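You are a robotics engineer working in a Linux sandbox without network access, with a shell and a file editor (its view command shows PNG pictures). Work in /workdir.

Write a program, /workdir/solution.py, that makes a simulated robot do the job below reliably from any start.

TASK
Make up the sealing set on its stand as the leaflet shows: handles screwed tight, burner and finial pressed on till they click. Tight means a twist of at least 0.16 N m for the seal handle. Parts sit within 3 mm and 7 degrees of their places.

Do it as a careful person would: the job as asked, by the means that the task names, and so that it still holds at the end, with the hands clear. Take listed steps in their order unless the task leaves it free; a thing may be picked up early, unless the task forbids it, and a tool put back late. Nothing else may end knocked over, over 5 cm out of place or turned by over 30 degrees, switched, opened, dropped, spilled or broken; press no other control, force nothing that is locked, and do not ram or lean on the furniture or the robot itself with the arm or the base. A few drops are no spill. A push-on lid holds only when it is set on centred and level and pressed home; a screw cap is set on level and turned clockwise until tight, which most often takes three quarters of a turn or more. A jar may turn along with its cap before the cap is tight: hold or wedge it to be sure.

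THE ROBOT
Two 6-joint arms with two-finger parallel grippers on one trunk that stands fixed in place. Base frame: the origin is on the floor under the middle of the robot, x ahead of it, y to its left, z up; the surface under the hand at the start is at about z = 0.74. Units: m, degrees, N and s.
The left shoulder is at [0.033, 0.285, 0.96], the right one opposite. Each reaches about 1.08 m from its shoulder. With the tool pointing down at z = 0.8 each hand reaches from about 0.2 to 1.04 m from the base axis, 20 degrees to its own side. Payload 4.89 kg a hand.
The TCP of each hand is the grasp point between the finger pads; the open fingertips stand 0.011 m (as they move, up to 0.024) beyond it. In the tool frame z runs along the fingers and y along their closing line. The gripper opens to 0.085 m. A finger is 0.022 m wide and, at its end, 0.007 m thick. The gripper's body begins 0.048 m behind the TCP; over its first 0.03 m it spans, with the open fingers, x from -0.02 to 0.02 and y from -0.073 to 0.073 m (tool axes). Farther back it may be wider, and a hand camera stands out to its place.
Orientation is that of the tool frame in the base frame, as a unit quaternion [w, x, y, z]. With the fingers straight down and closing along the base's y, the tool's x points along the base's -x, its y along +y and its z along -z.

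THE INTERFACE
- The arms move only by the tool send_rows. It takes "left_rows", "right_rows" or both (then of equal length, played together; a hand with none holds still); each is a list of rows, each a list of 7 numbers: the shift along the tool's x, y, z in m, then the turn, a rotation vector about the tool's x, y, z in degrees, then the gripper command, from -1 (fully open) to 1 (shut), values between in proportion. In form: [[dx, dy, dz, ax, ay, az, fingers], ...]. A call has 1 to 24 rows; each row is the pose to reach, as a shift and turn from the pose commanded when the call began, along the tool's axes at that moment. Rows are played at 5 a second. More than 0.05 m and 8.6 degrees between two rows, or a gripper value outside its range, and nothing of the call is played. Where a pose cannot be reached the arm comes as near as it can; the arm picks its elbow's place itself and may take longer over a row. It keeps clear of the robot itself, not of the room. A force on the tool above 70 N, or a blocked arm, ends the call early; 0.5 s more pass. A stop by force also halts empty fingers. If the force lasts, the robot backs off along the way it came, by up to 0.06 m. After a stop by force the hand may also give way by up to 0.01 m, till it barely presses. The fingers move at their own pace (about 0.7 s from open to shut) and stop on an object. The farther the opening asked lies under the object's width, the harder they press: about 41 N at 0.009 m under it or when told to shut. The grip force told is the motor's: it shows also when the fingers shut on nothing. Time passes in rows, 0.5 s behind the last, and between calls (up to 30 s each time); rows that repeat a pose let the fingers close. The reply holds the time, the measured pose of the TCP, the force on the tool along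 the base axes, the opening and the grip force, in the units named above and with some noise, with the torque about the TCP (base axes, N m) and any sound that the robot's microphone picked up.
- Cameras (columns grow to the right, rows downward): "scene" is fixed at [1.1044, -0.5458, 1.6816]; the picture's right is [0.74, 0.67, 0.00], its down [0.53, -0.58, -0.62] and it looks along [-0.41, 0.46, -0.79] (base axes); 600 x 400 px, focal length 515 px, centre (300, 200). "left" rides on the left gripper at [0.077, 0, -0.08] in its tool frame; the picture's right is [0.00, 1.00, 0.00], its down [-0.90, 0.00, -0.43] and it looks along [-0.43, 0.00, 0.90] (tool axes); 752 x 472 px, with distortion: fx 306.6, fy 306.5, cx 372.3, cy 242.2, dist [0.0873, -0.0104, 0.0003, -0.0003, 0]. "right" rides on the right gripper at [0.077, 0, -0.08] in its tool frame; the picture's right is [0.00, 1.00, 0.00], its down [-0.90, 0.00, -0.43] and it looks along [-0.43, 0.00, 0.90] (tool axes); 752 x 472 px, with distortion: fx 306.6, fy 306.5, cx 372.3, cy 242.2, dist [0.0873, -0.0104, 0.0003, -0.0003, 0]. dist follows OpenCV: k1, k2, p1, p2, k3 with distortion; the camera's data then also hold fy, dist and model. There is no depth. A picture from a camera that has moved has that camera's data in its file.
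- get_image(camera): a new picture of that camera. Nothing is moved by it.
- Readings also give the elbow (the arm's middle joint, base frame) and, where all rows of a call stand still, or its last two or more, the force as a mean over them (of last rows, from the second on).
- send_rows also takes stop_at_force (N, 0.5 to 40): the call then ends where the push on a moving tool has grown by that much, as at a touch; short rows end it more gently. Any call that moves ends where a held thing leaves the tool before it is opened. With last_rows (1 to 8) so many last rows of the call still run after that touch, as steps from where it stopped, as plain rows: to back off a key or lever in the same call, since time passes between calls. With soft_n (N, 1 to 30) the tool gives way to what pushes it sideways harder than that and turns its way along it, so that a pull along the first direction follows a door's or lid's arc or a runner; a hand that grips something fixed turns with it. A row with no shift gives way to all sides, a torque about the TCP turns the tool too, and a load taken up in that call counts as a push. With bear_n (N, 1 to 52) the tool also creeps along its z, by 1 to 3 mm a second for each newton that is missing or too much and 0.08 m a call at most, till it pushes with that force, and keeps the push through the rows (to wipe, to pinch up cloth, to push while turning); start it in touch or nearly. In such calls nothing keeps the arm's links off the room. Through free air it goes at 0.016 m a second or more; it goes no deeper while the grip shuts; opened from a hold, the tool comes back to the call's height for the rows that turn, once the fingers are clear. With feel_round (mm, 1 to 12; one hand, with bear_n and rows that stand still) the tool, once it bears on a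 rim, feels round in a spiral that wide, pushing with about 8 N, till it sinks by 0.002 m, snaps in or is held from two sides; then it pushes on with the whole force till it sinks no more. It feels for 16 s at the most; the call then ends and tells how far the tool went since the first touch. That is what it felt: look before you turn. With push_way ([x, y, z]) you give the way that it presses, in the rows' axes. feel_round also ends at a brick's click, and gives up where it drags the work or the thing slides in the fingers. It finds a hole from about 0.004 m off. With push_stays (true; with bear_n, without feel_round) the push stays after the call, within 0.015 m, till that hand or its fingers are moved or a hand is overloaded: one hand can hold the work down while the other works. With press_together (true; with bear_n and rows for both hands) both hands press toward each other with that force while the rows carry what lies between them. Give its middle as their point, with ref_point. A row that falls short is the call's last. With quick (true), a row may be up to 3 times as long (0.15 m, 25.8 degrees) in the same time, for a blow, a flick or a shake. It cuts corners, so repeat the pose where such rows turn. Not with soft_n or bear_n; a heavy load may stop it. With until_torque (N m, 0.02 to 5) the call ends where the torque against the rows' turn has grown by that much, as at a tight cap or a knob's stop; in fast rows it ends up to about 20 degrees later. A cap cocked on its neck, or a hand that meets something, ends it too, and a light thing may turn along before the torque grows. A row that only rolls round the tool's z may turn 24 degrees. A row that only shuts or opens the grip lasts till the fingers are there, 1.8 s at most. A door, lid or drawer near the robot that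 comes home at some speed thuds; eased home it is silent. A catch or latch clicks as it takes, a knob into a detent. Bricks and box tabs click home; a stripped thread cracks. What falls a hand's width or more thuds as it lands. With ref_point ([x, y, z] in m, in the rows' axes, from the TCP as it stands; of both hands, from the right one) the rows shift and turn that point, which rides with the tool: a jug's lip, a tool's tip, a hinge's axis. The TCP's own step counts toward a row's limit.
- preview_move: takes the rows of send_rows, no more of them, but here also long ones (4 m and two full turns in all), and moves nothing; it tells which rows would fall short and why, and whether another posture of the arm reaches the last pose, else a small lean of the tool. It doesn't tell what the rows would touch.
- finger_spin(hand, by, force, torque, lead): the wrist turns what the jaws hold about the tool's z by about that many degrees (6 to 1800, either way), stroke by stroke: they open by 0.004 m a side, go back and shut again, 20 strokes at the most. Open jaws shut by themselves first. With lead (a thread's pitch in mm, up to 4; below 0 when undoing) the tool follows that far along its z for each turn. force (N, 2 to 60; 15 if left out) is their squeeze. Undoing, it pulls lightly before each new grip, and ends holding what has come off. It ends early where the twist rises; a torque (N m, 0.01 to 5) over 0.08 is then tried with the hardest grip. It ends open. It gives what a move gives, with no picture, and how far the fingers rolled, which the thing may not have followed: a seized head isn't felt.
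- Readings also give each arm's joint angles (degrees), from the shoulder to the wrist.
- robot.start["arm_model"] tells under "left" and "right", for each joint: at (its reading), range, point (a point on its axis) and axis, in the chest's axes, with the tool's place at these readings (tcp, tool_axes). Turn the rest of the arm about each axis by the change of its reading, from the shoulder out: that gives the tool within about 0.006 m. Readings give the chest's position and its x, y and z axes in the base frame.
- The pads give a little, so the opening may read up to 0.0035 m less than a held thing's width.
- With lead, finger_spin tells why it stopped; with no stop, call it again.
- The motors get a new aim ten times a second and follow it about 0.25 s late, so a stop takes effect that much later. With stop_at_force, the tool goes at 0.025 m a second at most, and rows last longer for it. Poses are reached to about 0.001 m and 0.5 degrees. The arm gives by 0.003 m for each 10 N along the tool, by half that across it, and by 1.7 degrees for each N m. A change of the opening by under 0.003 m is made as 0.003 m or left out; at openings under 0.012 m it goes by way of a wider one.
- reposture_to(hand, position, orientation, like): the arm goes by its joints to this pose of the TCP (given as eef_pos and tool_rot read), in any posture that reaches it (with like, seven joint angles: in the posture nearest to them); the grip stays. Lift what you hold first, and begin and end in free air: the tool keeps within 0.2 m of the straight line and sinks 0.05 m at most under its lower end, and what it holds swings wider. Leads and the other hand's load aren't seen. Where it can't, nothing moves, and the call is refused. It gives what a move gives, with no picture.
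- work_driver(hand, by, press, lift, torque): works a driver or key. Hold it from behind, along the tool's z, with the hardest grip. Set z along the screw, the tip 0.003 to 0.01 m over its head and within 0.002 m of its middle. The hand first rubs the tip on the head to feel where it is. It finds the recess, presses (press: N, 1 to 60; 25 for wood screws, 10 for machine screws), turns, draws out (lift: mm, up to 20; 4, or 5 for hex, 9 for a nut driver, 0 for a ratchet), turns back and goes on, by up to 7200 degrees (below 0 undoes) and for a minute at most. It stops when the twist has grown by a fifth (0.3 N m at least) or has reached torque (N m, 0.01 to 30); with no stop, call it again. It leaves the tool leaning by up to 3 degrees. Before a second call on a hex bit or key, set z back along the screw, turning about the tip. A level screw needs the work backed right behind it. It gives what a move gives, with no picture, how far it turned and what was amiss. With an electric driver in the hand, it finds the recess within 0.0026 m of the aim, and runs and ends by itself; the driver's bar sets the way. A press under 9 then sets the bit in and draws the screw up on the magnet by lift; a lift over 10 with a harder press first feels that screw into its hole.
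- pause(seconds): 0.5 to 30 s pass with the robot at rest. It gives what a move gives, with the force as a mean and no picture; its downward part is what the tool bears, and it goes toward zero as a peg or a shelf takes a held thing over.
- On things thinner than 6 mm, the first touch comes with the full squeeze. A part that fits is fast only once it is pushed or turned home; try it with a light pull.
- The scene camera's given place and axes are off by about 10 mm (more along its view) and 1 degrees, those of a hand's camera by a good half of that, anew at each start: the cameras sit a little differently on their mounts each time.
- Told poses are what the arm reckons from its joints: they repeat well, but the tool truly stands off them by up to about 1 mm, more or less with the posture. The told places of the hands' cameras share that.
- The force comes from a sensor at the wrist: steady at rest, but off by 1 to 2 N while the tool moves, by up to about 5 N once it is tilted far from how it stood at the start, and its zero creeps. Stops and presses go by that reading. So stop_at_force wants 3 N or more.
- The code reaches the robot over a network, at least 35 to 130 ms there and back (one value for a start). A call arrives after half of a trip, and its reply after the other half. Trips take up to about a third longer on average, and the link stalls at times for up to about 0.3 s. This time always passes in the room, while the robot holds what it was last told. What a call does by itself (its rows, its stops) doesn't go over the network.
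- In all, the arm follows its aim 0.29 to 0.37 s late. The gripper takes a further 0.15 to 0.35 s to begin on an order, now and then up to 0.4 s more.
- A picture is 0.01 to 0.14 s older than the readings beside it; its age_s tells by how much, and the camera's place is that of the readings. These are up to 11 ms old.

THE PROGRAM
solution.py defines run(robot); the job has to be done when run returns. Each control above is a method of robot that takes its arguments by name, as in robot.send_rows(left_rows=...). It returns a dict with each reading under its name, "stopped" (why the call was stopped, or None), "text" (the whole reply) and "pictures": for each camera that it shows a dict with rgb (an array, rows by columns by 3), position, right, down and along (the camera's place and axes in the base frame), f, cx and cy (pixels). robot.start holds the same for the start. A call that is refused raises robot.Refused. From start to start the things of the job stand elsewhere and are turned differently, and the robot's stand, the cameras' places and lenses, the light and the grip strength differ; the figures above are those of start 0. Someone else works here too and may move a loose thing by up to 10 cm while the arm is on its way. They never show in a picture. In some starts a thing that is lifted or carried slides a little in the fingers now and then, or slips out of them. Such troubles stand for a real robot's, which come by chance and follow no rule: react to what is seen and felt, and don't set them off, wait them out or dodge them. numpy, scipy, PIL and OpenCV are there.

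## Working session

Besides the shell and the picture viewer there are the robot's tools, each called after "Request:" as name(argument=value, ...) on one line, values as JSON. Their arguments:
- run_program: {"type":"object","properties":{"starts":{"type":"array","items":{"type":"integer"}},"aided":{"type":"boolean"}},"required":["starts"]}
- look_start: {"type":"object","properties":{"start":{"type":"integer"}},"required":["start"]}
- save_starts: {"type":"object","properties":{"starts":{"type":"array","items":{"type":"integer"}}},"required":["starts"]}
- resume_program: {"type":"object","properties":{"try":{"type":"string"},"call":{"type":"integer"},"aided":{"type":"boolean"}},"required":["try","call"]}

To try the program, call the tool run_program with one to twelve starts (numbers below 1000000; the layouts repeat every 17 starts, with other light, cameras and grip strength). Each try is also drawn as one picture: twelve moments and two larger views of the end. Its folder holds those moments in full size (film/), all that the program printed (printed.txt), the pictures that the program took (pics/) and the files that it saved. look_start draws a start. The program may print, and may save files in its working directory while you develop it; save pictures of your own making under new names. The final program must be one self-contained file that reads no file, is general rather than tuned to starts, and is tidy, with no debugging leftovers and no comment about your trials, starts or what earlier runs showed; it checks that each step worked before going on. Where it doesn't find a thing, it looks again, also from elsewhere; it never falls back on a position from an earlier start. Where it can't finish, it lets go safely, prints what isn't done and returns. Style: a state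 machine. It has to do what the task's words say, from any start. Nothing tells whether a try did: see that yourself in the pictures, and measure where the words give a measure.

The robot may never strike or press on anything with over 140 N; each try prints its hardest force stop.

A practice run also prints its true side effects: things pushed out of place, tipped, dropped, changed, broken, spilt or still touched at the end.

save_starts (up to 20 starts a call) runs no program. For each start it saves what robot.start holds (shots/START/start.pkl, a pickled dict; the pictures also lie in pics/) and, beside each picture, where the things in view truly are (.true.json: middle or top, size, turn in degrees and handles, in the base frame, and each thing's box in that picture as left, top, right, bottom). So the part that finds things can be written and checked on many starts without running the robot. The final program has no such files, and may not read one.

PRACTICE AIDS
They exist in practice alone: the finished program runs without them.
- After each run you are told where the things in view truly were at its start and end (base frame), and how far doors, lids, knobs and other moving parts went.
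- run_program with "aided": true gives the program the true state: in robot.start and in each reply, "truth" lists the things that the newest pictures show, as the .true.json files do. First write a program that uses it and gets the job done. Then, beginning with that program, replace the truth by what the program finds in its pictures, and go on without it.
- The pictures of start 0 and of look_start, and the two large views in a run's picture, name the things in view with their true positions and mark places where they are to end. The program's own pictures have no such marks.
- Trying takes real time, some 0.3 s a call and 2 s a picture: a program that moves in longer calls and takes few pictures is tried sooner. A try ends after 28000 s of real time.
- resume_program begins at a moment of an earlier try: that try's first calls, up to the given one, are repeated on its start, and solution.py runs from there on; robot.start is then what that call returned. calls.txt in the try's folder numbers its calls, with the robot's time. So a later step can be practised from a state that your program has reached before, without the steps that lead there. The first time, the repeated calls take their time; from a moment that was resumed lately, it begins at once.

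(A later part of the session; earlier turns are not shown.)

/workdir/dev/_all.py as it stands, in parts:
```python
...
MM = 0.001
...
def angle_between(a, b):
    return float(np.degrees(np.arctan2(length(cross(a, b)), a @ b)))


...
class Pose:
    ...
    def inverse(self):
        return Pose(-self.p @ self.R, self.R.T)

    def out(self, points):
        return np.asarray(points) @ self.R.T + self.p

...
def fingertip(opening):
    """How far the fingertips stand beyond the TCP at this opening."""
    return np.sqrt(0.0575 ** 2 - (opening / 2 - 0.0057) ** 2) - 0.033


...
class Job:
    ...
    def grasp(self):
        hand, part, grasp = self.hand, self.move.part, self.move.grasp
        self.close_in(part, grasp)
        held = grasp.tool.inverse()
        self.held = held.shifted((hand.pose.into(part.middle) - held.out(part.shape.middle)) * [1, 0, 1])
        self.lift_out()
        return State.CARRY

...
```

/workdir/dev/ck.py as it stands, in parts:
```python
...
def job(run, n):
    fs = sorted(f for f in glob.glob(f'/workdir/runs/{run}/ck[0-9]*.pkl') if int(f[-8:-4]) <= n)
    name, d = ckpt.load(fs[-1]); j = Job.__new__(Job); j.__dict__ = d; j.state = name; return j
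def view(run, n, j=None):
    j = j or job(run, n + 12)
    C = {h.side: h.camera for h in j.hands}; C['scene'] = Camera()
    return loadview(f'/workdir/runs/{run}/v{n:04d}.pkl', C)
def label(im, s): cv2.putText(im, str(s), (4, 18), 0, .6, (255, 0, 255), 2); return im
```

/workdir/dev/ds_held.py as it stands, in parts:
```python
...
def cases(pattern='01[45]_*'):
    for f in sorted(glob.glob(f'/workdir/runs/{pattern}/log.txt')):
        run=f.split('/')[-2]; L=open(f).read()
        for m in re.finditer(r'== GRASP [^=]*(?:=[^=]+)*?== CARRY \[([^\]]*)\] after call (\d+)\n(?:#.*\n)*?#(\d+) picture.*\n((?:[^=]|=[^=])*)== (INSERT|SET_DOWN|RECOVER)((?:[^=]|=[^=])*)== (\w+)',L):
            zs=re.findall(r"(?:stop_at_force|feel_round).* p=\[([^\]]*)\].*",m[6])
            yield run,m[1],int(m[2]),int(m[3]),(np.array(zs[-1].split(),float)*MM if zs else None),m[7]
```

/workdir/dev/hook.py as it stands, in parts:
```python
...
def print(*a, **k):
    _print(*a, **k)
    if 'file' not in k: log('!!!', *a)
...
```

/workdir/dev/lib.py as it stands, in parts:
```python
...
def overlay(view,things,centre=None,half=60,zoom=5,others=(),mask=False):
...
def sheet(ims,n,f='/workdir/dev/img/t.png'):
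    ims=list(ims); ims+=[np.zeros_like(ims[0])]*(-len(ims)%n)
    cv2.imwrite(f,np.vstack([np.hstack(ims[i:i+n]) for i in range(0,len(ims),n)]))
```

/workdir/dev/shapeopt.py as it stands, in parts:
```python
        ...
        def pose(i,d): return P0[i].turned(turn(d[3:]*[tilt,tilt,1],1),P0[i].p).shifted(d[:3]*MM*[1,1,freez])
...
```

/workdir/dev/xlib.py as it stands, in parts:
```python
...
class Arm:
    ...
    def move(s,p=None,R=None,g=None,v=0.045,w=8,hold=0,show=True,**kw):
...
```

```bash
cd /workdir && cat src/g_job.py
```

```text
# ---------------------------------------------------------------- the job

TIGHT = 0.25
THREAD_LEAD = 1 * MM
MOST_SETBACKS = 8


class State(Enum):
    SURVEY = auto()     # find the stand, trays, leaflet and parts, and calibrate the cameras
    CHOOSE = auto()     # take the next step of the leaflet
    FIND = auto()       # look again for parts that aren't where they were
    PLAN = auto()       # choose the part, the hand and the grasp
    APPROACH = auto()   # go over the part and look at it
    GRASP = auto()
    CARRY = auto()      # go over the goal and look at it and at the part in the fingers
    INSERT = auto()
    SET_DOWN = auto()   # put the part in a free place, to take it anew
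    SCREW = auto()
    PRESS = auto()
    CHECK = auto()      # see that the part is home
    INSPECT = auto()    # see that the whole set is in place
    RECOVER = auto()
    FINISH = auto()
    END = auto()


class Job:
    def __init__(self, robot):
        self.robot, self.world = robot, World()
        self.hands = [Hand(robot, 'left'), Hand(robot, 'right')]
        self.step = self.move = self.held = self.last_seen = None
        self.surveyed, self.setbacks, self.inspections = False, 0, 0

    def run(self, state=State.SURVEY):
        while state is not State.END:
            try:
                state = getattr(self, state.name.lower())()
            except (Trouble, self.robot.Refused) as trouble:
                print(f'{self.step.name if self.step else "survey"}, {state.name}: {trouble}')
                state = State.END if state is State.FINISH else State.RECOVER
        undone = [step.name for step in self.world.steps if not step.done]
        print('Not done: ' + ', '.join(undone) if undone else 'The sealing set is made up.')

    # -------- moving and looking

    @property
    def hand(self):
        return self.hands[0]

    def go(self, goal):
        """Takes the working hand, and what it holds, to a pose by a free way."""
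        if self.held is None:
            self.hand.travel(*Room(self.world).route(self.hand, goal))
        else:
            part = self.move.part
            load = self.held.out(part.shape.skin[::3])
            self.hand.travel(*Room(self.world, part).route(self.hand, goal, load), speed=0.05)

    def park(self):
        sign = SIGN[self.hand.side]
        self.go(Pose((0.36, 0.6 * sign, 1.13), tool_axes(30 * sign)))

    def use(self, hand):
        if hand is not self.hand:
            self.park()
            self.hands.reverse()

    def use_nearest(self, place):
        if not reaches(self.hand, place):
            self.use(min(self.hands, key=lambda hand: length(shoulder(hand.side) - place)))

    def look_at(self, target, yaw, distance, pitch=0):
        self.hand.asked = OPEN
        self.go(vantage(self.hand.side, target, yaw, distance, pitch))
        return self.hand.look()

    def look_round(self, target, distance=0.27):
        """Pictures from three sides, a little different after each setback."""
        wrist = posture(self.hand.side, self.hand.aim)
        way = 1 if wrist and wrist[0][5] > 0 else -1
        swerve = 17 * (self.setbacks % 3)
        return [self.look_at(target, way * yaw + swerve, distance) for yaw in (-110, 0, 110)]

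    def hover(self, part, grasp):
        """The pose from which the hand goes straight along its fingers to a grasp."""
        tool = part.pose @ grasp.tool
        tips = tool.out(Z * fingertip(grasp.opening))
        rise = max(part.skin[:, 2].max() + 0.02, TABLE_Z + 0.075, tips[2] + 0.03) - tips[2]
        return within_reach(self.hand.side, tool.shifted(tool.R[:, 2] * max(rise / tool.R[2, 2], -0.11)))

    def close_in(self, part, grasp):
        """From the hover pose, goes round the part and shuts the fingers."""
        hand, tool = self.hand, part.pose @ grasp.tool
        way = tool.R[:, 2] * min((tool.p - hand.aim.p) @ tool.R[:, 2], 0.08)
        hand.travel(tool.shifted(-way), speed=0.03)
        if hand.feel(way, 5) and length(hand.pose.p - tool.p) > 1.5 * MM:
            raise Trouble('the fingers met something on their way')
        hand.fingers(SHUT)
        if grasp.width and not hand.holds(grasp.width):
            raise Trouble(f'the fingers shut to {hand.opening / MM:.0f} mm, not on the part')

    def let_go(self, part, grasp):
        hand = self.hand
        hand.fingers(grasp.opening)
        self.held = None
        back = -hand.aim.R[:, 2]
        clear = part.skin[:, 2].max() + 0.02 - hand.aim.out(Z * fingertip(grasp.opening))[2]
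        hand.travel(within_reach(hand.side, hand.aim.shifted(back * np.clip(clear / back[2], 0.03, 0.1))), speed=0.03)

    def forget(self, part):
        self.last_seen = part.middle
        self.world.refuted.append(part)
        self.world.loose = [other for other in self.world.loose if other is not part]

    # -------- states

    def survey(self):
        world = self.world
        for hand in self.hands:
            hand.travel(hand.aim.raised(1.1))
        pictures = self.robot.start['pictures']
        scene = View(pictures['scene'], Camera())
        self.find_stand([scene, *(View(pictures[hand.side], hand.camera) for hand in self.hands)])
        areas = []
        for hand in sorted(self.hands, key=lambda each: each.side != 'right'):
            self.use(hand)
            kind = TRAYS[hand.side]
            beside = world.stand.pose.p + 0.28 * SIGN[hand.side] * Y
            overview = self.look_at(beside, 0, 0.4)
            within = 0.11 + 0.03 * self.setbacks
            world.find_tray(kind, [overview], beside, within)
            if kind == 'seal tray' and kind in world.fixtures:
                world.find_leaflet([scene, overview])
            areas.append((world.stand.pose.p, self.calibrate_camera()))
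            scene = View(self.robot.get_image(camera='scene')['pictures']['scene'], Camera())
            overview.update()
            near = world.fixtures[kind].pose.p if kind in world.fixtures else beside
            views = self.look_round(near + 0.02 * Z)
            if not world.find_tray(kind, [overview, *views], near, within):
                raise Trouble(f'the {kind} is not in sight')
            areas.append((world.fixtures[kind].pose.p, [overview, *views]))
            if kind == 'seal tray':
                align(scene, world.stand)
                world.find_leaflet([scene, overview, *views])
        world.search(*areas[1:])
        self.surveyed = True
        return State.CHOOSE

    def find_stand(self, views):
        for yaw in (0, -40, 40):
            stands = [Thing('stand', flat_pose(0.75, 0.05, TABLE_Z)) for _ in views]
            scores = [match(stand, [view], 0.36, 180, 5 * MM) for stand, view in zip(stands, views)]
            if max(scores) > 0.5:
                self.world.fixtures['stand'] = stands[np.argmax(scores)]
                return
            self.hand.travel(vantage(self.hand.side, np.array([0.75, 0, TABLE_Z]), yaw, 0.45))
            views = [self.hand.look()]
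        raise Trouble('the stand is not in sight')

    def calibrate_camera(self):
        stand, views = self.world.stand, []
        for distance in (0.25, 0.3):
            views += self.look_round(stand.middle, distance)
            views.append(self.look_at(stand.middle, 30, distance, 25))
            if calibrate(stand, views):
                return views
        raise Trouble(f'the {self.hand.side} camera cannot be calibrated on the stand')

    def choose(self):
        step = next((step for step in self.world.steps if not step.done), None)
        if step is None:
            return State.INSPECT
        if step is not self.step:
            self.step, self.setbacks, self.world.shunned = step, 0, []
        if step.part:
            return self.fastening()
        return State.PLAN if any(part.kind == step.kind for part in self.world.loose) else State.FIND

    def fastening(self):
        if self.step.kind == 'handle':
            return State.SCREW
        return State.PRESS if SHAPES[self.step.kind].work else State.CHECK

    def find(self):
        world, step = self.world, self.step
        middle = world.stand.pose.p
        places = [] if self.last_seen is None else [self.last_seen]
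        places += [*(world.fixtures[kind].pose.p for kind in TRAYS.values()), middle]
        places += [middle + [ahead, aside, 0] for ahead in (0.17, -0.2) for aside in (0, 0.3, -0.3)]
        self.last_seen = None
        for place in places:
            self.look_over(np.array([*place[:2], TABLE_Z + 0.02]))
            if step.part or any(part.kind == step.kind for part in world.loose):
                return State.CHOOSE
        raise Trouble('the part is nowhere to be seen')

    def look_over(self, place):
        """Brings what is known of the things round a place up to date."""
        world, step = self.world, self.step
        self.use_nearest(place)
        views = self.look_round(place, 0.29)
        for kind in TRAYS.values():
            if length(world.fixtures[kind].pose.p - place) < 0.25:
                world.find_tray(kind, views, world.fixtures[kind].pose.p)
        if length(world.stand.pose.p - place) < 0.25 and world.refit_stand(views):
            seated = Thing(step.kind, world.seat(step, step.rest))
            if (world.fit_seated(seated, views) or 0) > 0.6 and abs(world.height_of(seated) - step.rest) < 2:
                step.part = seated
        for part in world.review(views, place, 0.2):
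            world.loose.remove(part)
        world.search((place, views))

    def plan(self):
        self.move = plan_step(self.world, self.hands, self.step)
        if self.move is None:
            for part in [part for part in self.world.loose if part.kind == self.step.kind]:
                self.forget(part)
            raise Trouble('no part can be got at')
        self.move.part.pose = self.move.pick
        return State.APPROACH

    def approach(self):
        world, part, grasp = self.world, self.move.part, self.move.grasp
        self.use(self.move.hand)
        self.hand.asked = grasp.opening
        world.shunned.append(part.pose @ grasp.tool)
        self.go(self.hover(part, grasp))
        view = self.hand.look()
        if (world.settle(part, [view], 3) or 0) < (0.2 if self.setbacks else 0.4):
            self.forget(part)
            raise Trouble('the part is not where it was')
        if (gone := world.review([view], part.middle, 0.11)) and not self.setbacks:
            self.last_seen = gone[0].middle
            raise Trouble(f'a {gone[0].kind} nearby is not where it was')
        if not best_way(Room(world, part), self.hand, [part.pose], grasp):
            raise Trouble('there is less room for the fingers than there seemed to be')
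        return State.GRASP

    def grasp(self):
        hand, part, grasp = self.hand, self.move.part, self.move.grasp
        self.close_in(part, grasp)
        held = grasp.tool.inverse()
        self.held = held.shifted((hand.pose.into(part.middle) - held.out(part.shape.middle)) * [1, 0, 1])
        self.lift_out()
        return State.CARRY

    def lift_out(self):
        """Lifts the held part straight up, out of any hole and off any pin."""
        hand, entry = self.hand, self.world.seat(self.step, self.step.entry).p
        foot = (hand.aim @ self.held).p
        rise = max(0.02, entry[2] + 0.008 - foot[2] if length((foot - entry)[:2]) < 0.02 else 0)
        hand.travel(hand.aim.shifted(Z * rise), speed=0.015)

    def carry(self):
        world, hand, move, step = self.world, self.hand, self.move, self.step
        part, before = move.part, world.stand.pose
        rise = 25 + (step.entry - step.rest if move.final else 0)
        self.go(within_reach(hand.side, move.goal.shifted(Z * rise * MM) @ self.held.inverse()))
        view = hand.look()
        if not hand.holds(move.grasp.width):
            raise Trouble('the part has slipped out')
        self.held = fit_held(part, self.held, view, world.things(part))
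        if not move.final:
            world.review([view], move.goal.p, 0.11)
            return State.SET_DOWN
        if not world.refit_stand([view]):
            raise Trouble('the stand is not clearly seen')
        if step.on:
            world.fit_seated(step.on.part, [view], rise_mm=0)
        seat = world.seat(step, step.rest)
        shift = length(seat.p - move.goal.p)
        move.goal = Pose(seat.p, seat.R @ before.R.T @ move.goal.R)
        if shift > 8 * MM:
            raise Trouble('the stand has been moved')
        return State.INSERT

    def insert(self):
        hand, move, step = self.hand, self.move, self.step
        seated = move.goal @ self.held.inverse()
        depth = (step.entry - step.rest) * MM
        hand.clicked = False
        hand.travel(seated.shifted(Z * (depth + 5 * MM)), speed=0.02)
        for felt in range(4):
            if self.lower_to(seated.p[2], min(depth / 2, 2.5 * MM)):
                break
            if hand.pose.p[2] - seated.p[2] > depth / 2:
                if felt > 1:
                    raise Trouble('the part does not go in')
                hand.rest(4, bear_n=10, feel_round=3 + felt, push_way=hand.downward())
        else:
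            raise Trouble('the part does not go home')
        self.world.loose.remove(move.part)
        step.part = move.part
        step.part.pose = Pose((*(hand.pose @ self.held).p[:2], move.goal.p[2]), move.goal.R)
        if step.kind == 'handle':
            return State.SCREW
        self.let_go(move.part, move.grasp)
        return State.CHECK if hand.clicked else self.fastening()

    def lower_to(self, height, tolerance):
        """Lowers the tool until the part bears. Returns whether it got down to the height."""
        hand = self.hand
        hand.feel(Z * min(height - 2.5 * MM - hand.aim.p[2], -2 * MM), 4, 3 * MM)
        if not hand.holds(self.move.grasp.width):
            raise Trouble('the part has slipped out')
        return hand.pose.p[2] - height < tolerance

    def set_down(self):
        hand, move = self.hand, self.move
        resting = move.goal @ self.held.inverse()
        hand.travel(resting.shifted(Z * 12 * MM), speed=0.02)
        if not self.lower_to(resting.p[2], 4 * MM):
            raise Trouble('something is in the way of the part')
        move.part.pose = move.goal
        self.let_go(move.part, move.grasp)
        self.setbacks += 1
        return State.CHOOSE if self.setbacks <= MOST_SETBACKS else State.FINISH

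    def take_hold(self):
        """Grips a part that is set on, to fasten it."""
        move = self.move = plan_fastening(self.world, self.hands, self.step.part)
        move.part.pose = move.pick
        self.use(move.hand)
        self.hand.asked = move.grasp.opening
        self.go(self.hover(move.part, move.grasp))
        self.see_seated(self.step.home - 2.5, self.step.rest + 4)
        self.close_in(move.part, move.grasp)

    def screw(self):
        """Turns the handle in long strokes until the twist rises, then bit by bit until it is tight."""
        if self.held is None:
            self.take_hold()
        self.held = None
        hand, part, grasp = self.hand, self.step.part, self.move.grasp
        back, on = stroke_room(Room(self.world, part), hand, hand.aim @ grasp.tool.inverse(), grasp)
        span, idle, turned, bits = back + on, hand.torque[2], 0, 0
        while not bits or hand.torque[2] - idle < TIGHT:
            if turned > 11 * 360 or span < 40:
                raise Trouble('the handle does not get tight')
            if on < (4 if bits else 20):
                on += self.regrip(min(64, span - on) if bits else span - on)
                continue
            before = hand.aim
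            if bits:
                self.twist(4, rests=2)
                bits = bits + 1 if bits < 12 or hand.torque[2] - idle > 0.08 else 0
            elif not self.twist(on, until_torque=0.1):
                bits = 1
            stroke = wrap(-bearing((hand.aim.R @ before.R.T)[:, 0]) - 168) + 168
            on, turned = on - stroke, turned + max(stroke, 4)
        part.pose.p[2] = self.world.seat(self.step, self.step.home).p[2]
        self.let_go(part, grasp)
        return State.CHECK

    def twist(self, degrees, rests=0, lead=THREAD_LEAD, **options):
        """Turns the hand clockwise about the handle's axis, following the thread down."""
        tool = self.move.grasp.tool
        rows = int(np.ceil(abs(degrees) / (21 if tool.R[2, 2] < -0.999 else 8)))
        axis = self.hand.aim @ tool.inverse()
        poses = [axis @ flat_pose(0, 0, -lead * by / 360, -by) @ tool for by in np.arange(1, rows + 1) * degrees / rows]
        return self.hand.play(poses + poses[-1:] * rests, **options)

    def regrip(self, degrees):
        hand, grasp = self.hand, self.move.grasp
        hand.fingers(grasp.opening)
        if not self.twist(-degrees, rests=1, lead=0):
            raise Trouble('the hand cannot turn back')
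        hand.fingers(SHUT)
        if not hand.holds(grasp.width):
            raise Trouble('the handle is no longer between the fingers')
        return degrees

    def press(self):
        """Bears down on the part, harder each time, until it clicks."""
        self.take_hold()
        hand, step = self.hand, self.step
        hand.clicked = False
        hand.feel(-Z * 8 * MM, 4, 2 * MM)
        for newtons in (15, 25, 35, 45, 52):
            if not hand.clicked:
                hand.rest(6, bear_n=newtons, push_way=hand.downward())
        self.let_go(step.part, self.move.grasp)
        if not hand.clicked:
            raise Trouble('the part does not click')
        step.part.pose.p[2] = self.world.seat(step, step.home).p[2]
        return State.CHECK

    def see_seated(self, lowest, highest):
        """Sees that the step's part is in its place, between two heights (mm). If it isn't, it counts as loose."""
        world, step, part = self.world, self.step, self.step.part
        back, asked = self.hand.aim, self.hand.asked
        for second_look in (False, True):
            views = self.look_round(part.middle, 0.22) if second_look else [self.hand.look()]
            seen = part.at(part.pose)
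            like = world.fit_seated(seen, views, apart=part) or 0
            if like > 0.4 and lowest < world.height_of(seen) < highest:
                part.pose = seen.pose
                if second_look:
                    self.hand.asked = asked
                    self.go(back)
                return
        step.part = None
        if like > 0.5:
            world.loose.append(seen)
        self.last_seen = part.middle
        raise Trouble('the part is not in its place')

    def check(self):
        step = self.step
        self.see_seated(step.home - 3, step.home + 2.5)
        step.part.pose.p[2] = self.world.seat(step, step.home).p[2]
        step.done = True
        return State.CHOOSE

    def inspect(self):
        """Takes up again the steps whose parts have left the stand."""
        world = self.world
        self.inspections += 1
        self.use_nearest(world.stand.pose.p)
        views = self.look_round(world.stand.middle + 0.03 * Z, 0.3)
        world.refit_stand(views)
        for step in world.steps:
            like = world.fit_seated(step.part.at(step.part.pose), views, apart=step.part)
            if like is not None and like < 0.2:
                step.part, step.done = None, False
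        complete = all(step.done for step in world.steps)
        return State.FINISH if complete or self.inspections > 2 else State.CHOOSE

    def recover(self):
        hand, move = self.hand, self.move
        self.setbacks += 1
        if self.setbacks > MOST_SETBACKS:
            return State.FINISH
        if not self.surveyed:
            return State.SURVEY
        hand.rest()
        if self.held is not None and hand.holds(move.grasp.width):
            self.lift_out()
            if self.setbacks % 2 == 0:
                self.world.shunned.append(move.goal @ move.grasp.tool)
                self.move = plan_aside(self.world, move, self.held)
            return State.CARRY
        self.withdraw()
        return State.CHOOSE if self.last_seen is None else State.FIND

    def withdraw(self):
        """Opens the fingers and draws the hand back from whatever it is near."""
        hand = self.hand
        if self.held is not None:
            self.move.part.pose = hand.pose @ self.held
            self.forget(self.move.part)
            self.held = None
        if hand.asked == SHUT:
            hand.fingers(hand.opening + 7 * MM)
        if hand.aim.p[2] < TABLE_Z + 0.13:
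            self.last_seen = hand.aim.p if self.last_seen is None else self.last_seen
            hand.travel(within_reach(hand.side, hand.aim.shifted(-0.06 * hand.aim.R[:, 2])), speed=0.02)

    def finish(self):
        """Puts down what is still held and takes the hand clear."""
        if self.held is not None and self.hand.holds(self.move.grasp.width):
            self.move = plan_aside(self.world, self.move, self.held)
            self.carry()
            self.set_down()
        self.withdraw()
        if self.world.fixtures:
            self.park()
        return State.END


def run(robot):
    Job(robot).run()
```

```bash
cd /workdir && cat dev/hook.py dev/rec.py dev/ck.py dev/lib.py dev/ed.py dev/lg.sh dev/build.sh dev/ds_held.py dev/t_held.py dev/t_held2.py dev/t_plan.py dev/t_lie.py
```

```text
# ---- dev hook
import sys, os, json, traceback
sys.path.insert(0, '/workdir/dev')
import ckpt
ckpt.NS = globals()
def _pp(p): return f'{p.p * 1000} tilt {angle_between(p.R[:, 2], Z):.1f} az {bearing(p.R[:, 2]):.0f} yaw {bearing(p.R[:, 0]):.1f}'
def _wrap(owner, name, say):
    f = getattr(owner, name) if owner else globals()[name]
    def g(*a, **k):
        t0 = time.process_time(); before = [x.pose for x in a if isinstance(x, Thing)]
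        r = f(*a, **k)
        m = say(r, before, *a, **k)
        if m: log(f'   {name} {time.process_time() - t0:.1f}s:', m)
        return r
    if owner: setattr(owner, name, g)
    else: globals()[name] = g
_quiet = [0]
def _search(self, *a, _f=World.search):
    _quiet[0] = 1; t0 = time.process_time(); n = len(self.loose); _f(self, *a); _quiet[0] = 0
    log(f'   search {time.process_time() - t0:.1f}s missing', dict(self.missing()))
    for t in self.loose[n:]: log('      ', t.kind, _pp(t.pose))
World.search = _search
_wrap(World, 'settle', lambda r, b, w, part, *a, **k: None if _quiet[0] else f'{part.kind} like {r if r is None else round(r, 2)} d={(part.pose.p - b[0].p) * 1000} tilt {part.tilt:.0f}')
_wrap(World, 'fit_seated', lambda r, b, w, part, *a, **k: f'{part.kind} like {r if r is None else round(r, 2)} d={(part.pose.p - b[0].p) * 1000} at {w.stand.pose.into(part.pose.p) * 1000}')
_wrap(World, 'refit_stand', lambda r, b, w, *a: f'{r} {_pp(w.stand.pose)}')
_wrap(World, 'find_tray', lambda r, b, w, kind, *a: f'{kind} {r} {_pp(w.fixtures[kind].pose) if kind in w.fixtures else None}')
_wrap(World, 'find_leaflet', lambda r, b, w, *a: _pp(w.fixtures['leaflet'].pose))
_wrap(None, 'calibrate', lambda r, b, stand, views: f'{r} {views[0].camera.mount} {_pp(stand.pose)} wood {views[0].camera.wood}')
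_wrap(None, 'fit_held', lambda r, b, part, held, view, others: f'd={(r.out(part.shape.middle) - held.out(part.shape.middle)) * 1000} turn={Rotation.from_matrix(r.R @ held.R.T).as_rotvec(degrees=True)} sup={support([trace(view, part, others, 1.5)], part.pose)}')
def _move(m, *a):
    if m is None: return "None"
    tip = m.grasp.tool.out(Z * fingertip(m.grasp.width)) * 1000
    return f'{m.hand.side} cost {m.cost:.1f} pitch {angle_between(m.grasp.tool.R[:, 2], -Z):.0f} tip {tip} open {m.grasp.opening * 1000:.1f} final {m.final} pick {_pp(m.pick)} goal {_pp(m.goal)}'
for _n in ('plan_step', 'plan_aside', 'plan_fastening'): _wrap(None, _n, _move)
_print = print
def print(*a, **k):
    _print(*a, **k)
    if 'file' not in k: log('!!!', *a)
CONF = json.load(open('/workdir/dev/conf.json'))
class DevJob(Job):
    def __getattribute__(self, name):
        f = object.__getattribute__(self, name)
        if name.upper() in State.__members__ and sys._getframe(1).f_code.co_name == 'run':
            def g():
                n = self.robot.n
                log(f'== {name.upper()} [{self.step.name if self.step else ""}] after call {n}')
                if not os.path.exists(f'ck{n:04d}.pkl'): ckpt.save((name, dict(self.__dict__)), f'ck{n:04d}.pkl')
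                if self.step and CONF.get('until') and self.step.name.startswith(CONF['until']): raise SystemExit
                return f()
            return g
        return f
def run(robot):
    rec = Rec(robot)
    if 'scene' in robot.start.get('pictures', {}): pickle.dump(dict(robot.start), open('start.pkl', 'wb'))
    job = DevJob.__new__(DevJob)
    try:
        if robot.start.get('time_s', 0) > 0:
            name, job.__dict__ = ckpt.load(CONF['resume'], rec)
            rec.n = int(CONF['resume'][-8:-4])
            job.run(State[name.upper()])
        else:
            job.__init__(rec); job.run()
    except SystemExit: pass
    except Exception: print(traceback.format_exc()[-900:])
    ckpt.save(('end', dict(job.__dict__)), 'ckend.pkl')
    print('time', rec.last['time_s'], 'calls', rec.n)


# ---- dev recorder
import pickle, time
np.set_printoptions(precision=2, suppress=True, linewidth=200)
LOG = open('log.txt', 'w')
def log(*a): print(*a, file=LOG, flush=True)
class Rec:
    def __init__(s, robot):
        s.robot = robot; s.start = robot.start; s.Refused = robot.Refused; s.n = 0; s.last = robot.start
    def __getattr__(s, name):
        def call(**kw):
            r = getattr(s.robot, name)(**kw); s.n += 1
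            if name == 'get_image':
                d = dict(r); d['last'] = {k: v for k, v in s.last.items() if k != 'pictures'}
                pickle.dump(d, open(f'v{s.n:04d}.pkl', 'wb')); log(f'#{s.n} picture', kw['camera'])
            elif name != 'preview_move':
                s.last = r
                side = kw.get('hand') or ('left' if 'left_rows' in kw else 'right')
                ex = [l for l in r['text'].split('\n') if not l.startswith(('left_', 'right_', 'chest', 'time_s', 'hardest', 'stops so')) and 'joints allow' not in l]
                o = {k: v for k, v in kw.items() if 'rows' not in k and k != 'hand'}
                log(f"#{s.n} t={r['time_s']} {name[:6]} {side[0]} {len(kw.get(side + '_rows', []))} {o if o != {'quick': True} else 'q'} p={np.array(r[side + '_eef_pos']) * 1000} F={r[side + '_force']} T={r[side + '_ft_torque']} w={r[side + '_grip_width'] * 1000:.1f}/{r[side + '_grip_force']}", *ex)
            return r
        return call
"""loads a checkpoint and views of a run with the current src"""
import sys; sys.path.insert(0,'/workdir/dev')
import lib, ckpt
from lib import *
ckpt.NS = lib.__dict__
class J: pass
def job(run, n):
    fs = sorted(f for f in glob.glob(f'/workdir/runs/{run}/ck[0-9]*.pkl') if int(f[-8:-4]) <= n)
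    name, d = ckpt.load(fs[-1]); j = Job.__new__(Job); j.__dict__ = d; j.state = name; return j
def view(run, n, j=None):
    j = j or job(run, n + 12)
    C = {h.side: h.camera for h in j.hands}; C['scene'] = Camera()
    return loadview(f'/workdir/runs/{run}/v{n:04d}.pkl', C)
def label(im, s): cv2.putText(im, str(s), (4, 18), 0, .6, (255, 0, 255), 2); return im
"""dev helper: loads src/*.py into one namespace"""
import glob,pickle,json,os,time,sys
exec(compile(''.join(open(f).read() for f in sorted(glob.glob('/workdir/src/*.py'))),'/workdir/dev/_all.py','exec'))
open('/workdir/dev/_all.py','w').write(''.join(open(f).read() for f in sorted(glob.glob('/workdir/src/*.py'))))
np.set_printoptions(precision=2,suppress=True,linewidth=200)
def cameras(c=None):
    C={'scene':Camera(),'left':Camera(CAMERA_IN_TOOL['left']),'right':Camera(CAMERA_IN_TOOL['right'])}
    for k in (c or {}): C[k].mount,C[k].wood=c[k]
    return C
def loadview(f,C):
    d=pickle.load(open(f,'rb')); c=list(d['pictures'])[0]
    v=View(d['pictures'][c],C[c],d['last'].get(c+'_grip_width',OPEN)); v.name=f; v.side=c; v.last=d['last']; return v
def truth(s):
    T={}
    for c in ['scene','left','right']:
        for t in json.load(open(f'/workdir/shots/{s}/pics/000_{c}.true.json'))['things']: T[(t['name'],tuple(t['centre']))]=t
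    return list(T.values())
def overlay(view,things,centre=None,half=60,zoom=5,others=(),mask=False):
    im=view.rgb[:,:,::-1].astype(np.uint8).copy()
    if mask:
        im[cv2.morphologyEx(view.free,cv2.MORPH_GRADIENT,np.ones((2,2),np.uint8))>0]=(255,0,255)
    if centre is None: o=np.zeros(2); sz=np.array(im.shape[1::-1])
    else: o=np.round(view.project(centre))-half; sz=np.array([2*half]*2)
    M=np.array([[zoom,0,(-o[0]+.5)*zoom-.5],[0,zoom,(-o[1]+.5)*zoom-.5]],float)
    im=cv2.warpAffine(im,M,tuple(int(a) for a in sz*zoom),flags=cv2.INTER_CUBIC)
    for t in things:
        P,_,_=t.edges(view.pose.p); P=P[view.visible(t,P,others)]
        for u in view.project(P)@M[:,:2].T+M[:,2]: cv2.circle(im,tuple(int(a) for a in np.round(u)),1 if zoom>2 else 0,(255,255,0) if 'green' not in t.kind else (255,0,255),-1)
    return im
def sheet(ims,n,f='/workdir/dev/img/t.png'):
    ims=list(ims); ims+=[np.zeros_like(ims[0])]*(-len(ims)%n)
    cv2.imwrite(f,np.vstack([np.hstack(ims[i:i+n]) for i in range(0,len(ims),n)]))
def edit(f, *pairs):
    p = '/workdir/src/' + f; s = open(p).read()
    for a, b in zip(pairs[::2], pairs[1::2]):
        assert s.count(a) == 1, (s.count(a), a)
        s = s.replace(a, b)
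    open(p, 'w').write(s)
def swap(f, start, end, new):
    p = '/workdir/src/' + f; s = open(p).read()
    assert s.count(start) == 1, (s.count(start), start)
    i = s.index(start); j = s.index(end, i + len(start)) if end else len(s)
    open(p, 'w').write(s[:i] + new + s[j:])
#!/bin/bash
# lg.sh RUN 'from regex' 'to regex' [a]: log excerpt; a = also travel and settle lines
f=/workdir/runs/$1/log.txt
sed -n "/$2/,/$3/p" $f | grep -v "picture" | { if [ "$4" = a ]; then cat; else grep -vE "^#[0-9]+ t=.* q p=.*w=[0-9.]+/[0-9.]+$|^   settle|^== (CHOOSE|PLAN)"; fi; } | sed -E "s/stopped in row ([0-9]+) \((left|right) hand\): the force on the tool changed by as much as was asked.*/STOP\1/; s/send_r //; s/'stop_at_force': /sf/; s/ tilt 0.0 az 0//g; s/ +/ /g; s/'push_way': \[[^]]*\]//" | cut -c1-${W:-210}
#!/bin/bash
# build.sh        -> dev build with logging;  build.sh final -> plain
cd /workdir
if [ "$1" = final ]; then cat src/*.py > solution.py; else cat src/*.py dev/rec.py dev/hook.py > solution.py; fi
python -c "import ast;ast.parse(open('solution.py').read())" && wc -l solution.py
"""dataset of carry pictures: (run, picture, first-carry checkpoint, slide by touch)"""
from ck import *
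import re
def cases(pattern='01[45]_*'):
    for f in sorted(glob.glob(f'/workdir/runs/{pattern}/log.txt')):
        run=f.split('/')[-2]; L=open(f).read()
        for m in re.finditer(r'== GRASP [^=]*(?:=[^=]+)*?== CARRY \[([^\]]*)\] after call (\d+)\n(?:#.*\n)*?#(\d+) picture.*\n((?:[^=]|=[^=])*)== (INSERT|SET_DOWN|RECOVER)((?:[^=]|=[^=])*)== (\w+)',L):
            zs=re.findall(r"(?:stop_at_force|feel_round).* p=\[([^\]]*)\].*",m[6])
            yield run,m[1],int(m[2]),int(m[3]),(np.array(zs[-1].split(),float)*MM if zs else None),m[7]
from ds_held import *
def support(traces, pose, within=1.0):
    agree = np.concatenate([np.sqrt(t.weights) * (np.abs(t.misses(pose)) < within) for t in traces])
    normals = np.vstack([t.normals @ (lambda d: np.array([[d[0], -d[1]], [d[1], d[0]]]))(unit(np.diff(t.view.project(pose.out([0*Z, MM*Z])), axis=0)[0])) for t in traces])
    mean = agree.sum() / max(len(agree), 1)
    A = normals.T * agree @ normals + 2 * mean * np.eye(2); N = normals.T @ normals + 2 * np.eye(2)
    return float(np.linalg.eigvals(np.linalg.solve(N, A)).real.min()), len(agree)
lib.support=support
def fit_held(part, held, view, others, span):
    view.carried = [part]
    axes, turns, first = view.tool.R, part.shape.square, view.tool @ held
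    def tried(slide, degrees):
        part.pose = first.turned(turn(axes[:, 1], degrees), view.tool.out(Z*0.012)).shifted(-Z * slide * MM)
        share, count = fit(part, [view], others, (0.3, 0.5, 2), (0.3, 3 if degrees else 0.7, 0.7 * turns), (7, 4, 2.5, 1.5), axes)
        shown, colour = coloured(view, part.inside, part.shape.material)
        return share * (count > 20), part.pose, slide, degrees
    return [tried(s, d) for s in np.arange(0, span, 3) for d in (0, -8, 8, -16, 16)]
k=int(sys.argv[1])
for i,(run,name,n0,n,tool,nxt) in enumerate(cases()):
    if i%2!=k: continue
    j=job(run,n0); v=view(run,n,j); p=j.move.part; held=j.held
    tip=j.move.grasp.tool.out(Z*fingertip(j.move.grasp.width))
    span=(p.shape.height-tip[2])/MM if angle_between(j.move.grasp.tool.R[:,2],-Z)<40 else 20
    R=fit_held(p,held,v,j.world.things(p),span); first=v.tool@held
    truth=None if tool is None else (tool[2]-(j.move.goal@held.inverse()).p[2])/MM
    rows=[]
    for sh,pose,s,d in R:
        dd=(pose.out(p.shape.middle)-first.out(p.shape.middle))/MM
        rows.append((sh,-dd[2],dd@v.tool.R[:,0],Rotation.from_matrix(first.R.T@pose.R).as_rotvec(degrees=True)@first.R.T@v.tool.R[:,1],s,d))
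    pickle.dump((run,name,n,truth,nxt,np.array(rows)),open(f'/tmp/held_{i}.pkl','wb'))
import glob,pickle,numpy as np
np.set_printoptions(precision=2,suppress=True,linewidth=200)
D=[pickle.load(open(f,'rb')) for f in sorted(glob.glob('/tmp/held_*'),key=lambda f:int(f[10:-4]))]
print(len(D)); K={}
for run,name,n,truth,nxt,r in D:
    b=r[np.argmax(r[:,0])]; K.setdefault(name.split()[0],[]).append((r[0,0],b[0]-r[0,0],(truth or 0)-r[0,1]))
    if b[0]>r[0,0]+0.12 or truth and abs(truth-r[0,1])>1.6 or r[0,0]<0.45: print(run[4:],name[:8],n,nxt[:4],'truth %.1f'%(truth or 0),'nom',r[0,:4],'best',b[:4])
for k,v in K.items(): v=np.array(v); print(k,len(v),'nom',np.percentile(v[:,0],[0,10,50]),'gain',np.percentile(v[:,1],[50,90]),'err',np.percentile(v[:,2],[10,50,90]))
import sys; sys.path.insert(0,'/workdir/dev')
from lib import *
Wd=pickle.load(open('dev/worlds.pkl','rb'))
class H:
    def __init__(s,side): s.side=side
for k in SHAPES:
    if isinstance(SHAPES[k],Part) and len(sys.argv)<2: t0=time.time(); print(k,len(grasps(k)),'%.1fs'%(time.time()-t0),end='; ')
for s in list(map(int,sys.argv[1:])) or Wd:
    W=World()
    for k,p,R in Wd[s]:
        t=Thing(k,Pose(p,R))
        if isinstance(t.shape,Part): W.loose.append(t)
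        else: W.fixtures[k]=t
    hands=[H('right'),H('left')]; row=[]; T0=time.time()
    for st in W.steps:
        for n in range(4):
            t0=time.time()
            m=plan_step(W,hands,st)
            if m is None: row.append(f'{st.name} FAIL'); break
            if m.hand is not hands[0]: hands.reverse()
            tip=m.grasp.tool.out(Z*fingertip(m.grasp.width))*1000; pitch=angle_between(m.grasp.tool.R[:,2],-Z)
            if m.cost>5.5 or pitch>1 or not m.final or len(sys.argv)>1: row.append(f"{st.name}:{m.hand.side[0]} c{m.cost:.1f} p{pitch:.0f} tip{tip[0]:.0f},{tip[2]:.0f} o{(m.grasp.opening-m.grasp.width)*500:.1f}{'' if m.final else ' ASIDE tilt%.0f'%angle_between(m.goal.R[:,2],Z)} {time.time()-t0:.0f}s")
            m.part.pose=m.goal
            if m.final:
                W.loose.remove(m.part); st.part=m.part
                if st.kind=='handle':
                    a=stroke_room(Room(W,m.part),m.hand,m.goal,m.grasp)
                    if a[1]<300: row.append(f'arc{a}')
                elif m.part.shape.work:
                    f=plan_fastening(W,hands,m.part)
                    if f.grasp.cost or f.hand is not m.hand: row.append(f'press {f.hand.side[0]} {f.grasp.cost*4} c{f.cost:.1f}')
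                m.part.pose=Pose(W.seat(st,st.home).p,m.goal.R); break
    print('\n',s,'%.0fs'%(time.time()-T0),' | '.join(row),flush=True)
import sys; sys.path.insert(0,'/workdir/dev')
from lib import *
Wd=pickle.load(open('dev/worlds.pkl','rb'))
class H:
    def __init__(s,side): s.side=side
def world(s):
    W=World()
    for k,p,R in Wd[s]:
        t=Thing(k,Pose(p,R))
        if isinstance(t.shape,Part): W.loose.append(t)
        else: W.fixtures[k]=t
    return W
if __name__=='__main__':
    gs=grasps('handle')
    for g in gs:
        pitch=angle_between(g.tool.R[:,2],-Z)
        tip=g.tool.out(Z*fingertip(g.width))*1000
        if 29<pitch<61 and g.cost<4: print('%.1f'%g.cost, 'p%.0f'%pitch, g.tool.R[0,2]>0, tip, g.opening*1000)
    for s in Wd:
        W=world(s)
        print(s,[(np.round(W.fixtures['seal tray'].pose.into(p.middle)*1000),round(p.tilt),round(bearing(p.axis))) for p in W.loose if p.kind=='handle'])
```

```bash
cd /workdir/dev && cat > t2.py <<'E'
from ds_held import *
ims=[]
for run,name,n0,n,tool,nxt in cases():
    if 'baton' not in name: continue
    j=job(run,n0); v=view(run,n,j); p=j.move.part; held=j.held
    tip=j.move.grasp.tool.out(Z*fingertip(j.move.grasp.width))
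    truth=None if tool is None else round((tool[2]-(j.move.goal@held.inverse()).p[2])/MM,1)
    print(run,name,n,nxt,truth,tip*1000,round(angle_between(j.move.grasp.tool.R[:,2],-Z)))
    p.pose=v.tool@held; v.carried=[p]
    if len(ims)<12 and run[4:] in('start3','start9','start15','start5'): ims.append(label(overlay(v,[p],p.pose.out(Z*.045),100,2),f'{run[4:]} {n} {truth}'))
sheet(ims,4)
E
python t2.py
```

```text
014_start0 baton 1 (red) 400 CHECK -0.8 [ 0.  0. 32.] 0
014_start0 baton 2 (red) 413 CHECK -0.9 [ 0.  0. 32.] 0
014_start0 baton 3 (green) 426 CHECK -0.7 [ 0.  0. 32.] 0
014_start0 baton 4 (blue) 439 CHECK -0.6 [ 0.  0. 32.] 0
014_start1 baton 1 (red) 377 CHECK 0.1 [ 0.  0. 32.] 0
014_start1 baton 2 (red) 390 CHECK -0.4 [ 0.  0. 32.] 0
014_start1 baton 3 (green) 403 CHECK 0.1 [ 0.  0. 32.] 0
014_start1 baton 4 (blue) 418 CHECK 0.3 [ 0.  0. 32.] 0
015_start13 baton 1 (red) 365 CHECK -0.8 [ 0.  0. 32.] 0
015_start13 baton 2 (red) 378 RECOVER 13.9 [ 0.  0. 32.] 0
015_start13 baton 2 (red) 408 CHECK -0.2 [ 0.  0. 32.] 0
015_start13 baton 3 (green) 430 CHECK 0.3 [ 0.  0. 32.] 0
015_start13 baton 4 (blue) 452 CHECK 0.0 [ 0.  0. 32.] 0
015_start15 baton 1 (red) 388 CHECK 0.2 [ 0.  0. 32.] 0
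015_start15 baton 2 (red) 403 RECOVER 38.4 [ 0.  0. 32.] 0
015_start2 baton 1 (red) 386 CHECK -0.6 [ 0.  0. 32.] 0
015_start2 baton 2 (red) 401 CHECK -0.1 [ 0.  0. 32.] 0
015_start2 baton 3 (green) 414 CHECK -0.3 [ 0.  0. 32.] 0
015_start2 baton 4 (blue) 427 CHECK -0.3 [ 0.  0. 32.] 0
015_start3 baton 1 (red) 347 CHECK 13.7 [ 0.  0. 37.] 0
015_start3 baton 1 (red) 374 CHECK -0.4 [ 6.  0. 37.] 15
015_start5 baton 1 (red) 420 RECOVER -0.4 [ 6.  0. 27.] 15
015_start5 baton 2 (red) 443 RECOVER -0.1 [ 0.  0. 32.] 0
015_start5 baton 3 (green) 468 CHECK -0.2 [ 0.  0. 32.] 0
015_start5 baton 4 (blue) 481 CHECK 14.4 [ 0.  0. 32.] 0
015_start7 baton 1 (red) 394 CHECK 0.2 [ 0.  0. 32.] 0
015_start7 baton 2 (red) 409 CHECK 0.5 [ 0.  0. 32.] 0
015_start7 baton 3 (green) 424 CHECK 14.0 [ 0.  0. 32.] 0
015_start7 baton 4 (blue) 437 RECOVER 14.9 [ 0.  0. 32.] 0
015_start7 baton 4 (blue) 467 CHECK 1.2 [ 0.  0. 32.] 0
015_start8 baton 1 (red) 441 CHECK 0.3 [ 0.  0. 32.] 0
015_start8 baton 2 (red) 454 CHECK 0.2 [ 0.  0. 32.] 0
015_start8 baton 3 (green) 467 RECOVER 0.6 [ 0.  0. 32.] 0
015_start8 baton 3 (green) 497 CHECK 0.4 [ 0.  0. 47.] 0
015_start8 baton 4 (blue) 510 CHECK 0.3 [ 0.  0. 32.] 0
015_start9 baton 1 (red) 375 CHECK -0.5 [ 0.  0. 32.] 0
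015_start9 baton 2 (red) 388 CHECK 13.1 [ 0.  0. 32.] 0
```

View /workdir/dev/img/t.png

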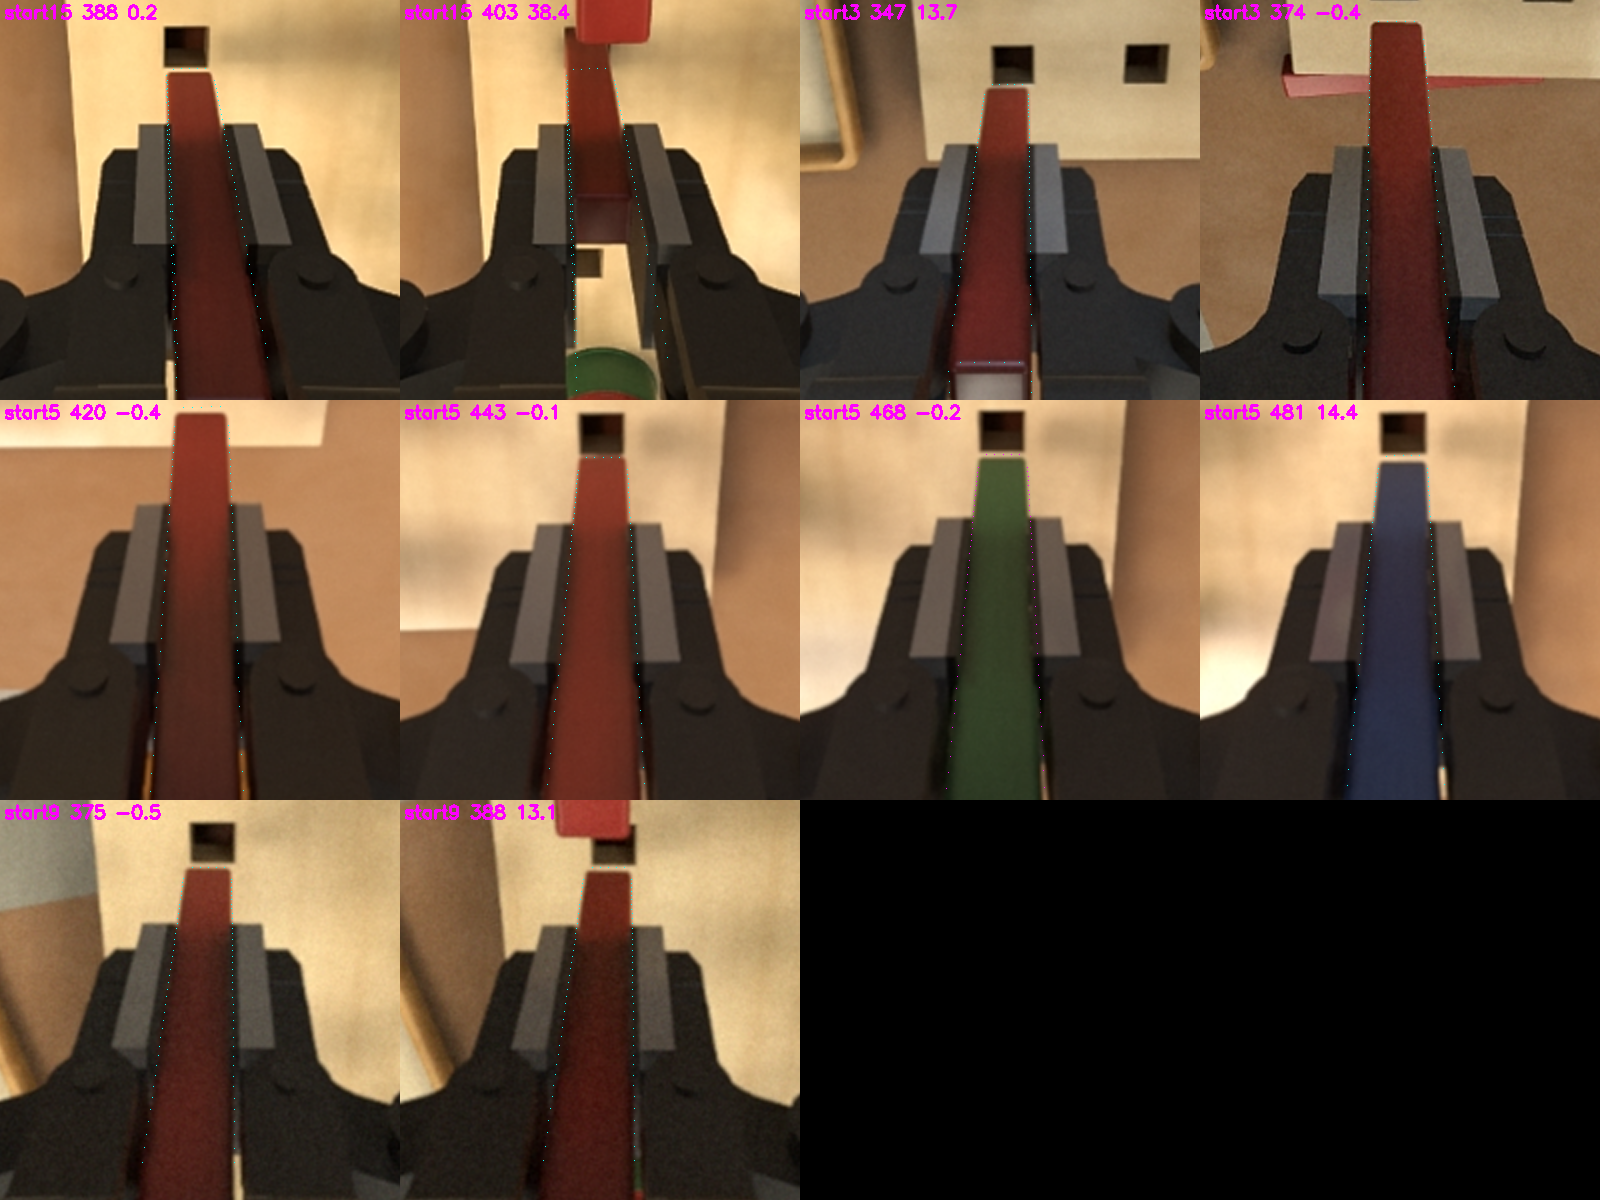

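```bash
cd /workdir/dev && cat > t2.py <<'E'
from ds_held import *
ims=[]
for run,name,n0,n,tool,nxt in cases():
    if 'baton' not in name: continue
    j=job(run,n0); v=view(run,n,j); p=j.move.part; held=j.held
    truth=None if tool is None else round((tool[2]-(j.move.goal@held.inverse()).p[2])/MM,1)
    p.pose=v.tool@held; v.carried=[p]
    if len(ims)<18 and (truth>5 or nxt=='RECOVER' or n%3==0): ims.append(label(np.vstack([overlay(v,[p],p.pose.out(Z*.0),25,5),overlay(v,[p],p.pose.out(Z*.088),50,2.5)]),f'{run[9:]} {n} {truth}'))
sheet(ims,6)
E
python t2.py; ls /tmp/held_* | wc -l; python t_held2.py | grep -i baton
```

```text
221
start13 baton 2  378 RECO truth 13.9 nom [ 0.54 -0.68 -0.1  -0.56] best [ 0.62  5.99 -0.24 -2.46]
start13 baton 2  408 CHEC truth -0.2 nom [ 0.39  0.65 -0.02  0.09] best [ 0.89  5.2  -0.1   5.54]
start15 baton 2  403 RECO truth 38.4 nom [ 0.52 -0.04  0.05  0.31] best [ 0.67 38.81 -0.07 -0.02]
start3 baton 1  347 CHEC truth 13.7 nom [ 0.51  0.21 -0.01  0.11] best [ 0.68  7.24 -0.59 -5.61]
start5 baton 1  420 RECO truth -0.4 nom [ 0.56 -2.24 -0.16 -0.38] best [ 0.71  3.54  1.63 -7.7 ]
start5 baton 2  443 RECO truth -0.1 nom [0.55 0.81 0.08 0.53] best [ 0.74  1.56 -0.06  0.42]
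start5 baton 4  481 CHEC truth 14.4 nom [ 0.56 -0.13  0.11  0.82] best [ 0.58  3.06 -0.12 -0.62]
start7 baton 3  424 CHEC truth 14.0 nom [0.61 0.37 0.07 0.64] best [ 0.68  4.39  0.05 -5.24]
start7 baton 4  437 RECO truth 14.9 nom [ 0.65 -0.69 -0.09 -0.46] best [ 0.74  5.01  0.14 -5.  ]
start7 baton 4  467 CHEC truth 1.2 nom [ 0.21 -0.42  0.01  0.12] best [ 0.86  5.34 -0.05  3.52]
start8 baton 3  467 RECO truth 0.6 nom [ 0.43 -0.11 -0.02 -0.07] best [ 0.72 57.56  0.29  8.68]
start8 baton 3  497 CHEC truth 0.4 nom [ 0.49  1.1  -0.04 -0.82] best [  0.76  21.82  -2.11 -10.85]
start8 baton 4  510 CHEC truth 0.3 nom [ 0.51 -0.19  0.03 -0.02] best [ 0.73  4.57  0.11 -5.9 ]
start9 baton 1  375 CHEC truth -0.5 nom [ 0.47 -0.54 -0.07  0.05] best [  0.82  19.49   0.2  -13.68]
start9 baton 2  388 CHEC truth 13.1 nom [0.61 0.37 0.01 0.76] best [ 0.75  4.58  0.06 -5.06]
baton 37 nom [0.21 0.49 0.66] gain [0.07 0.28] err [-0.82 -0.27 13.99]
```

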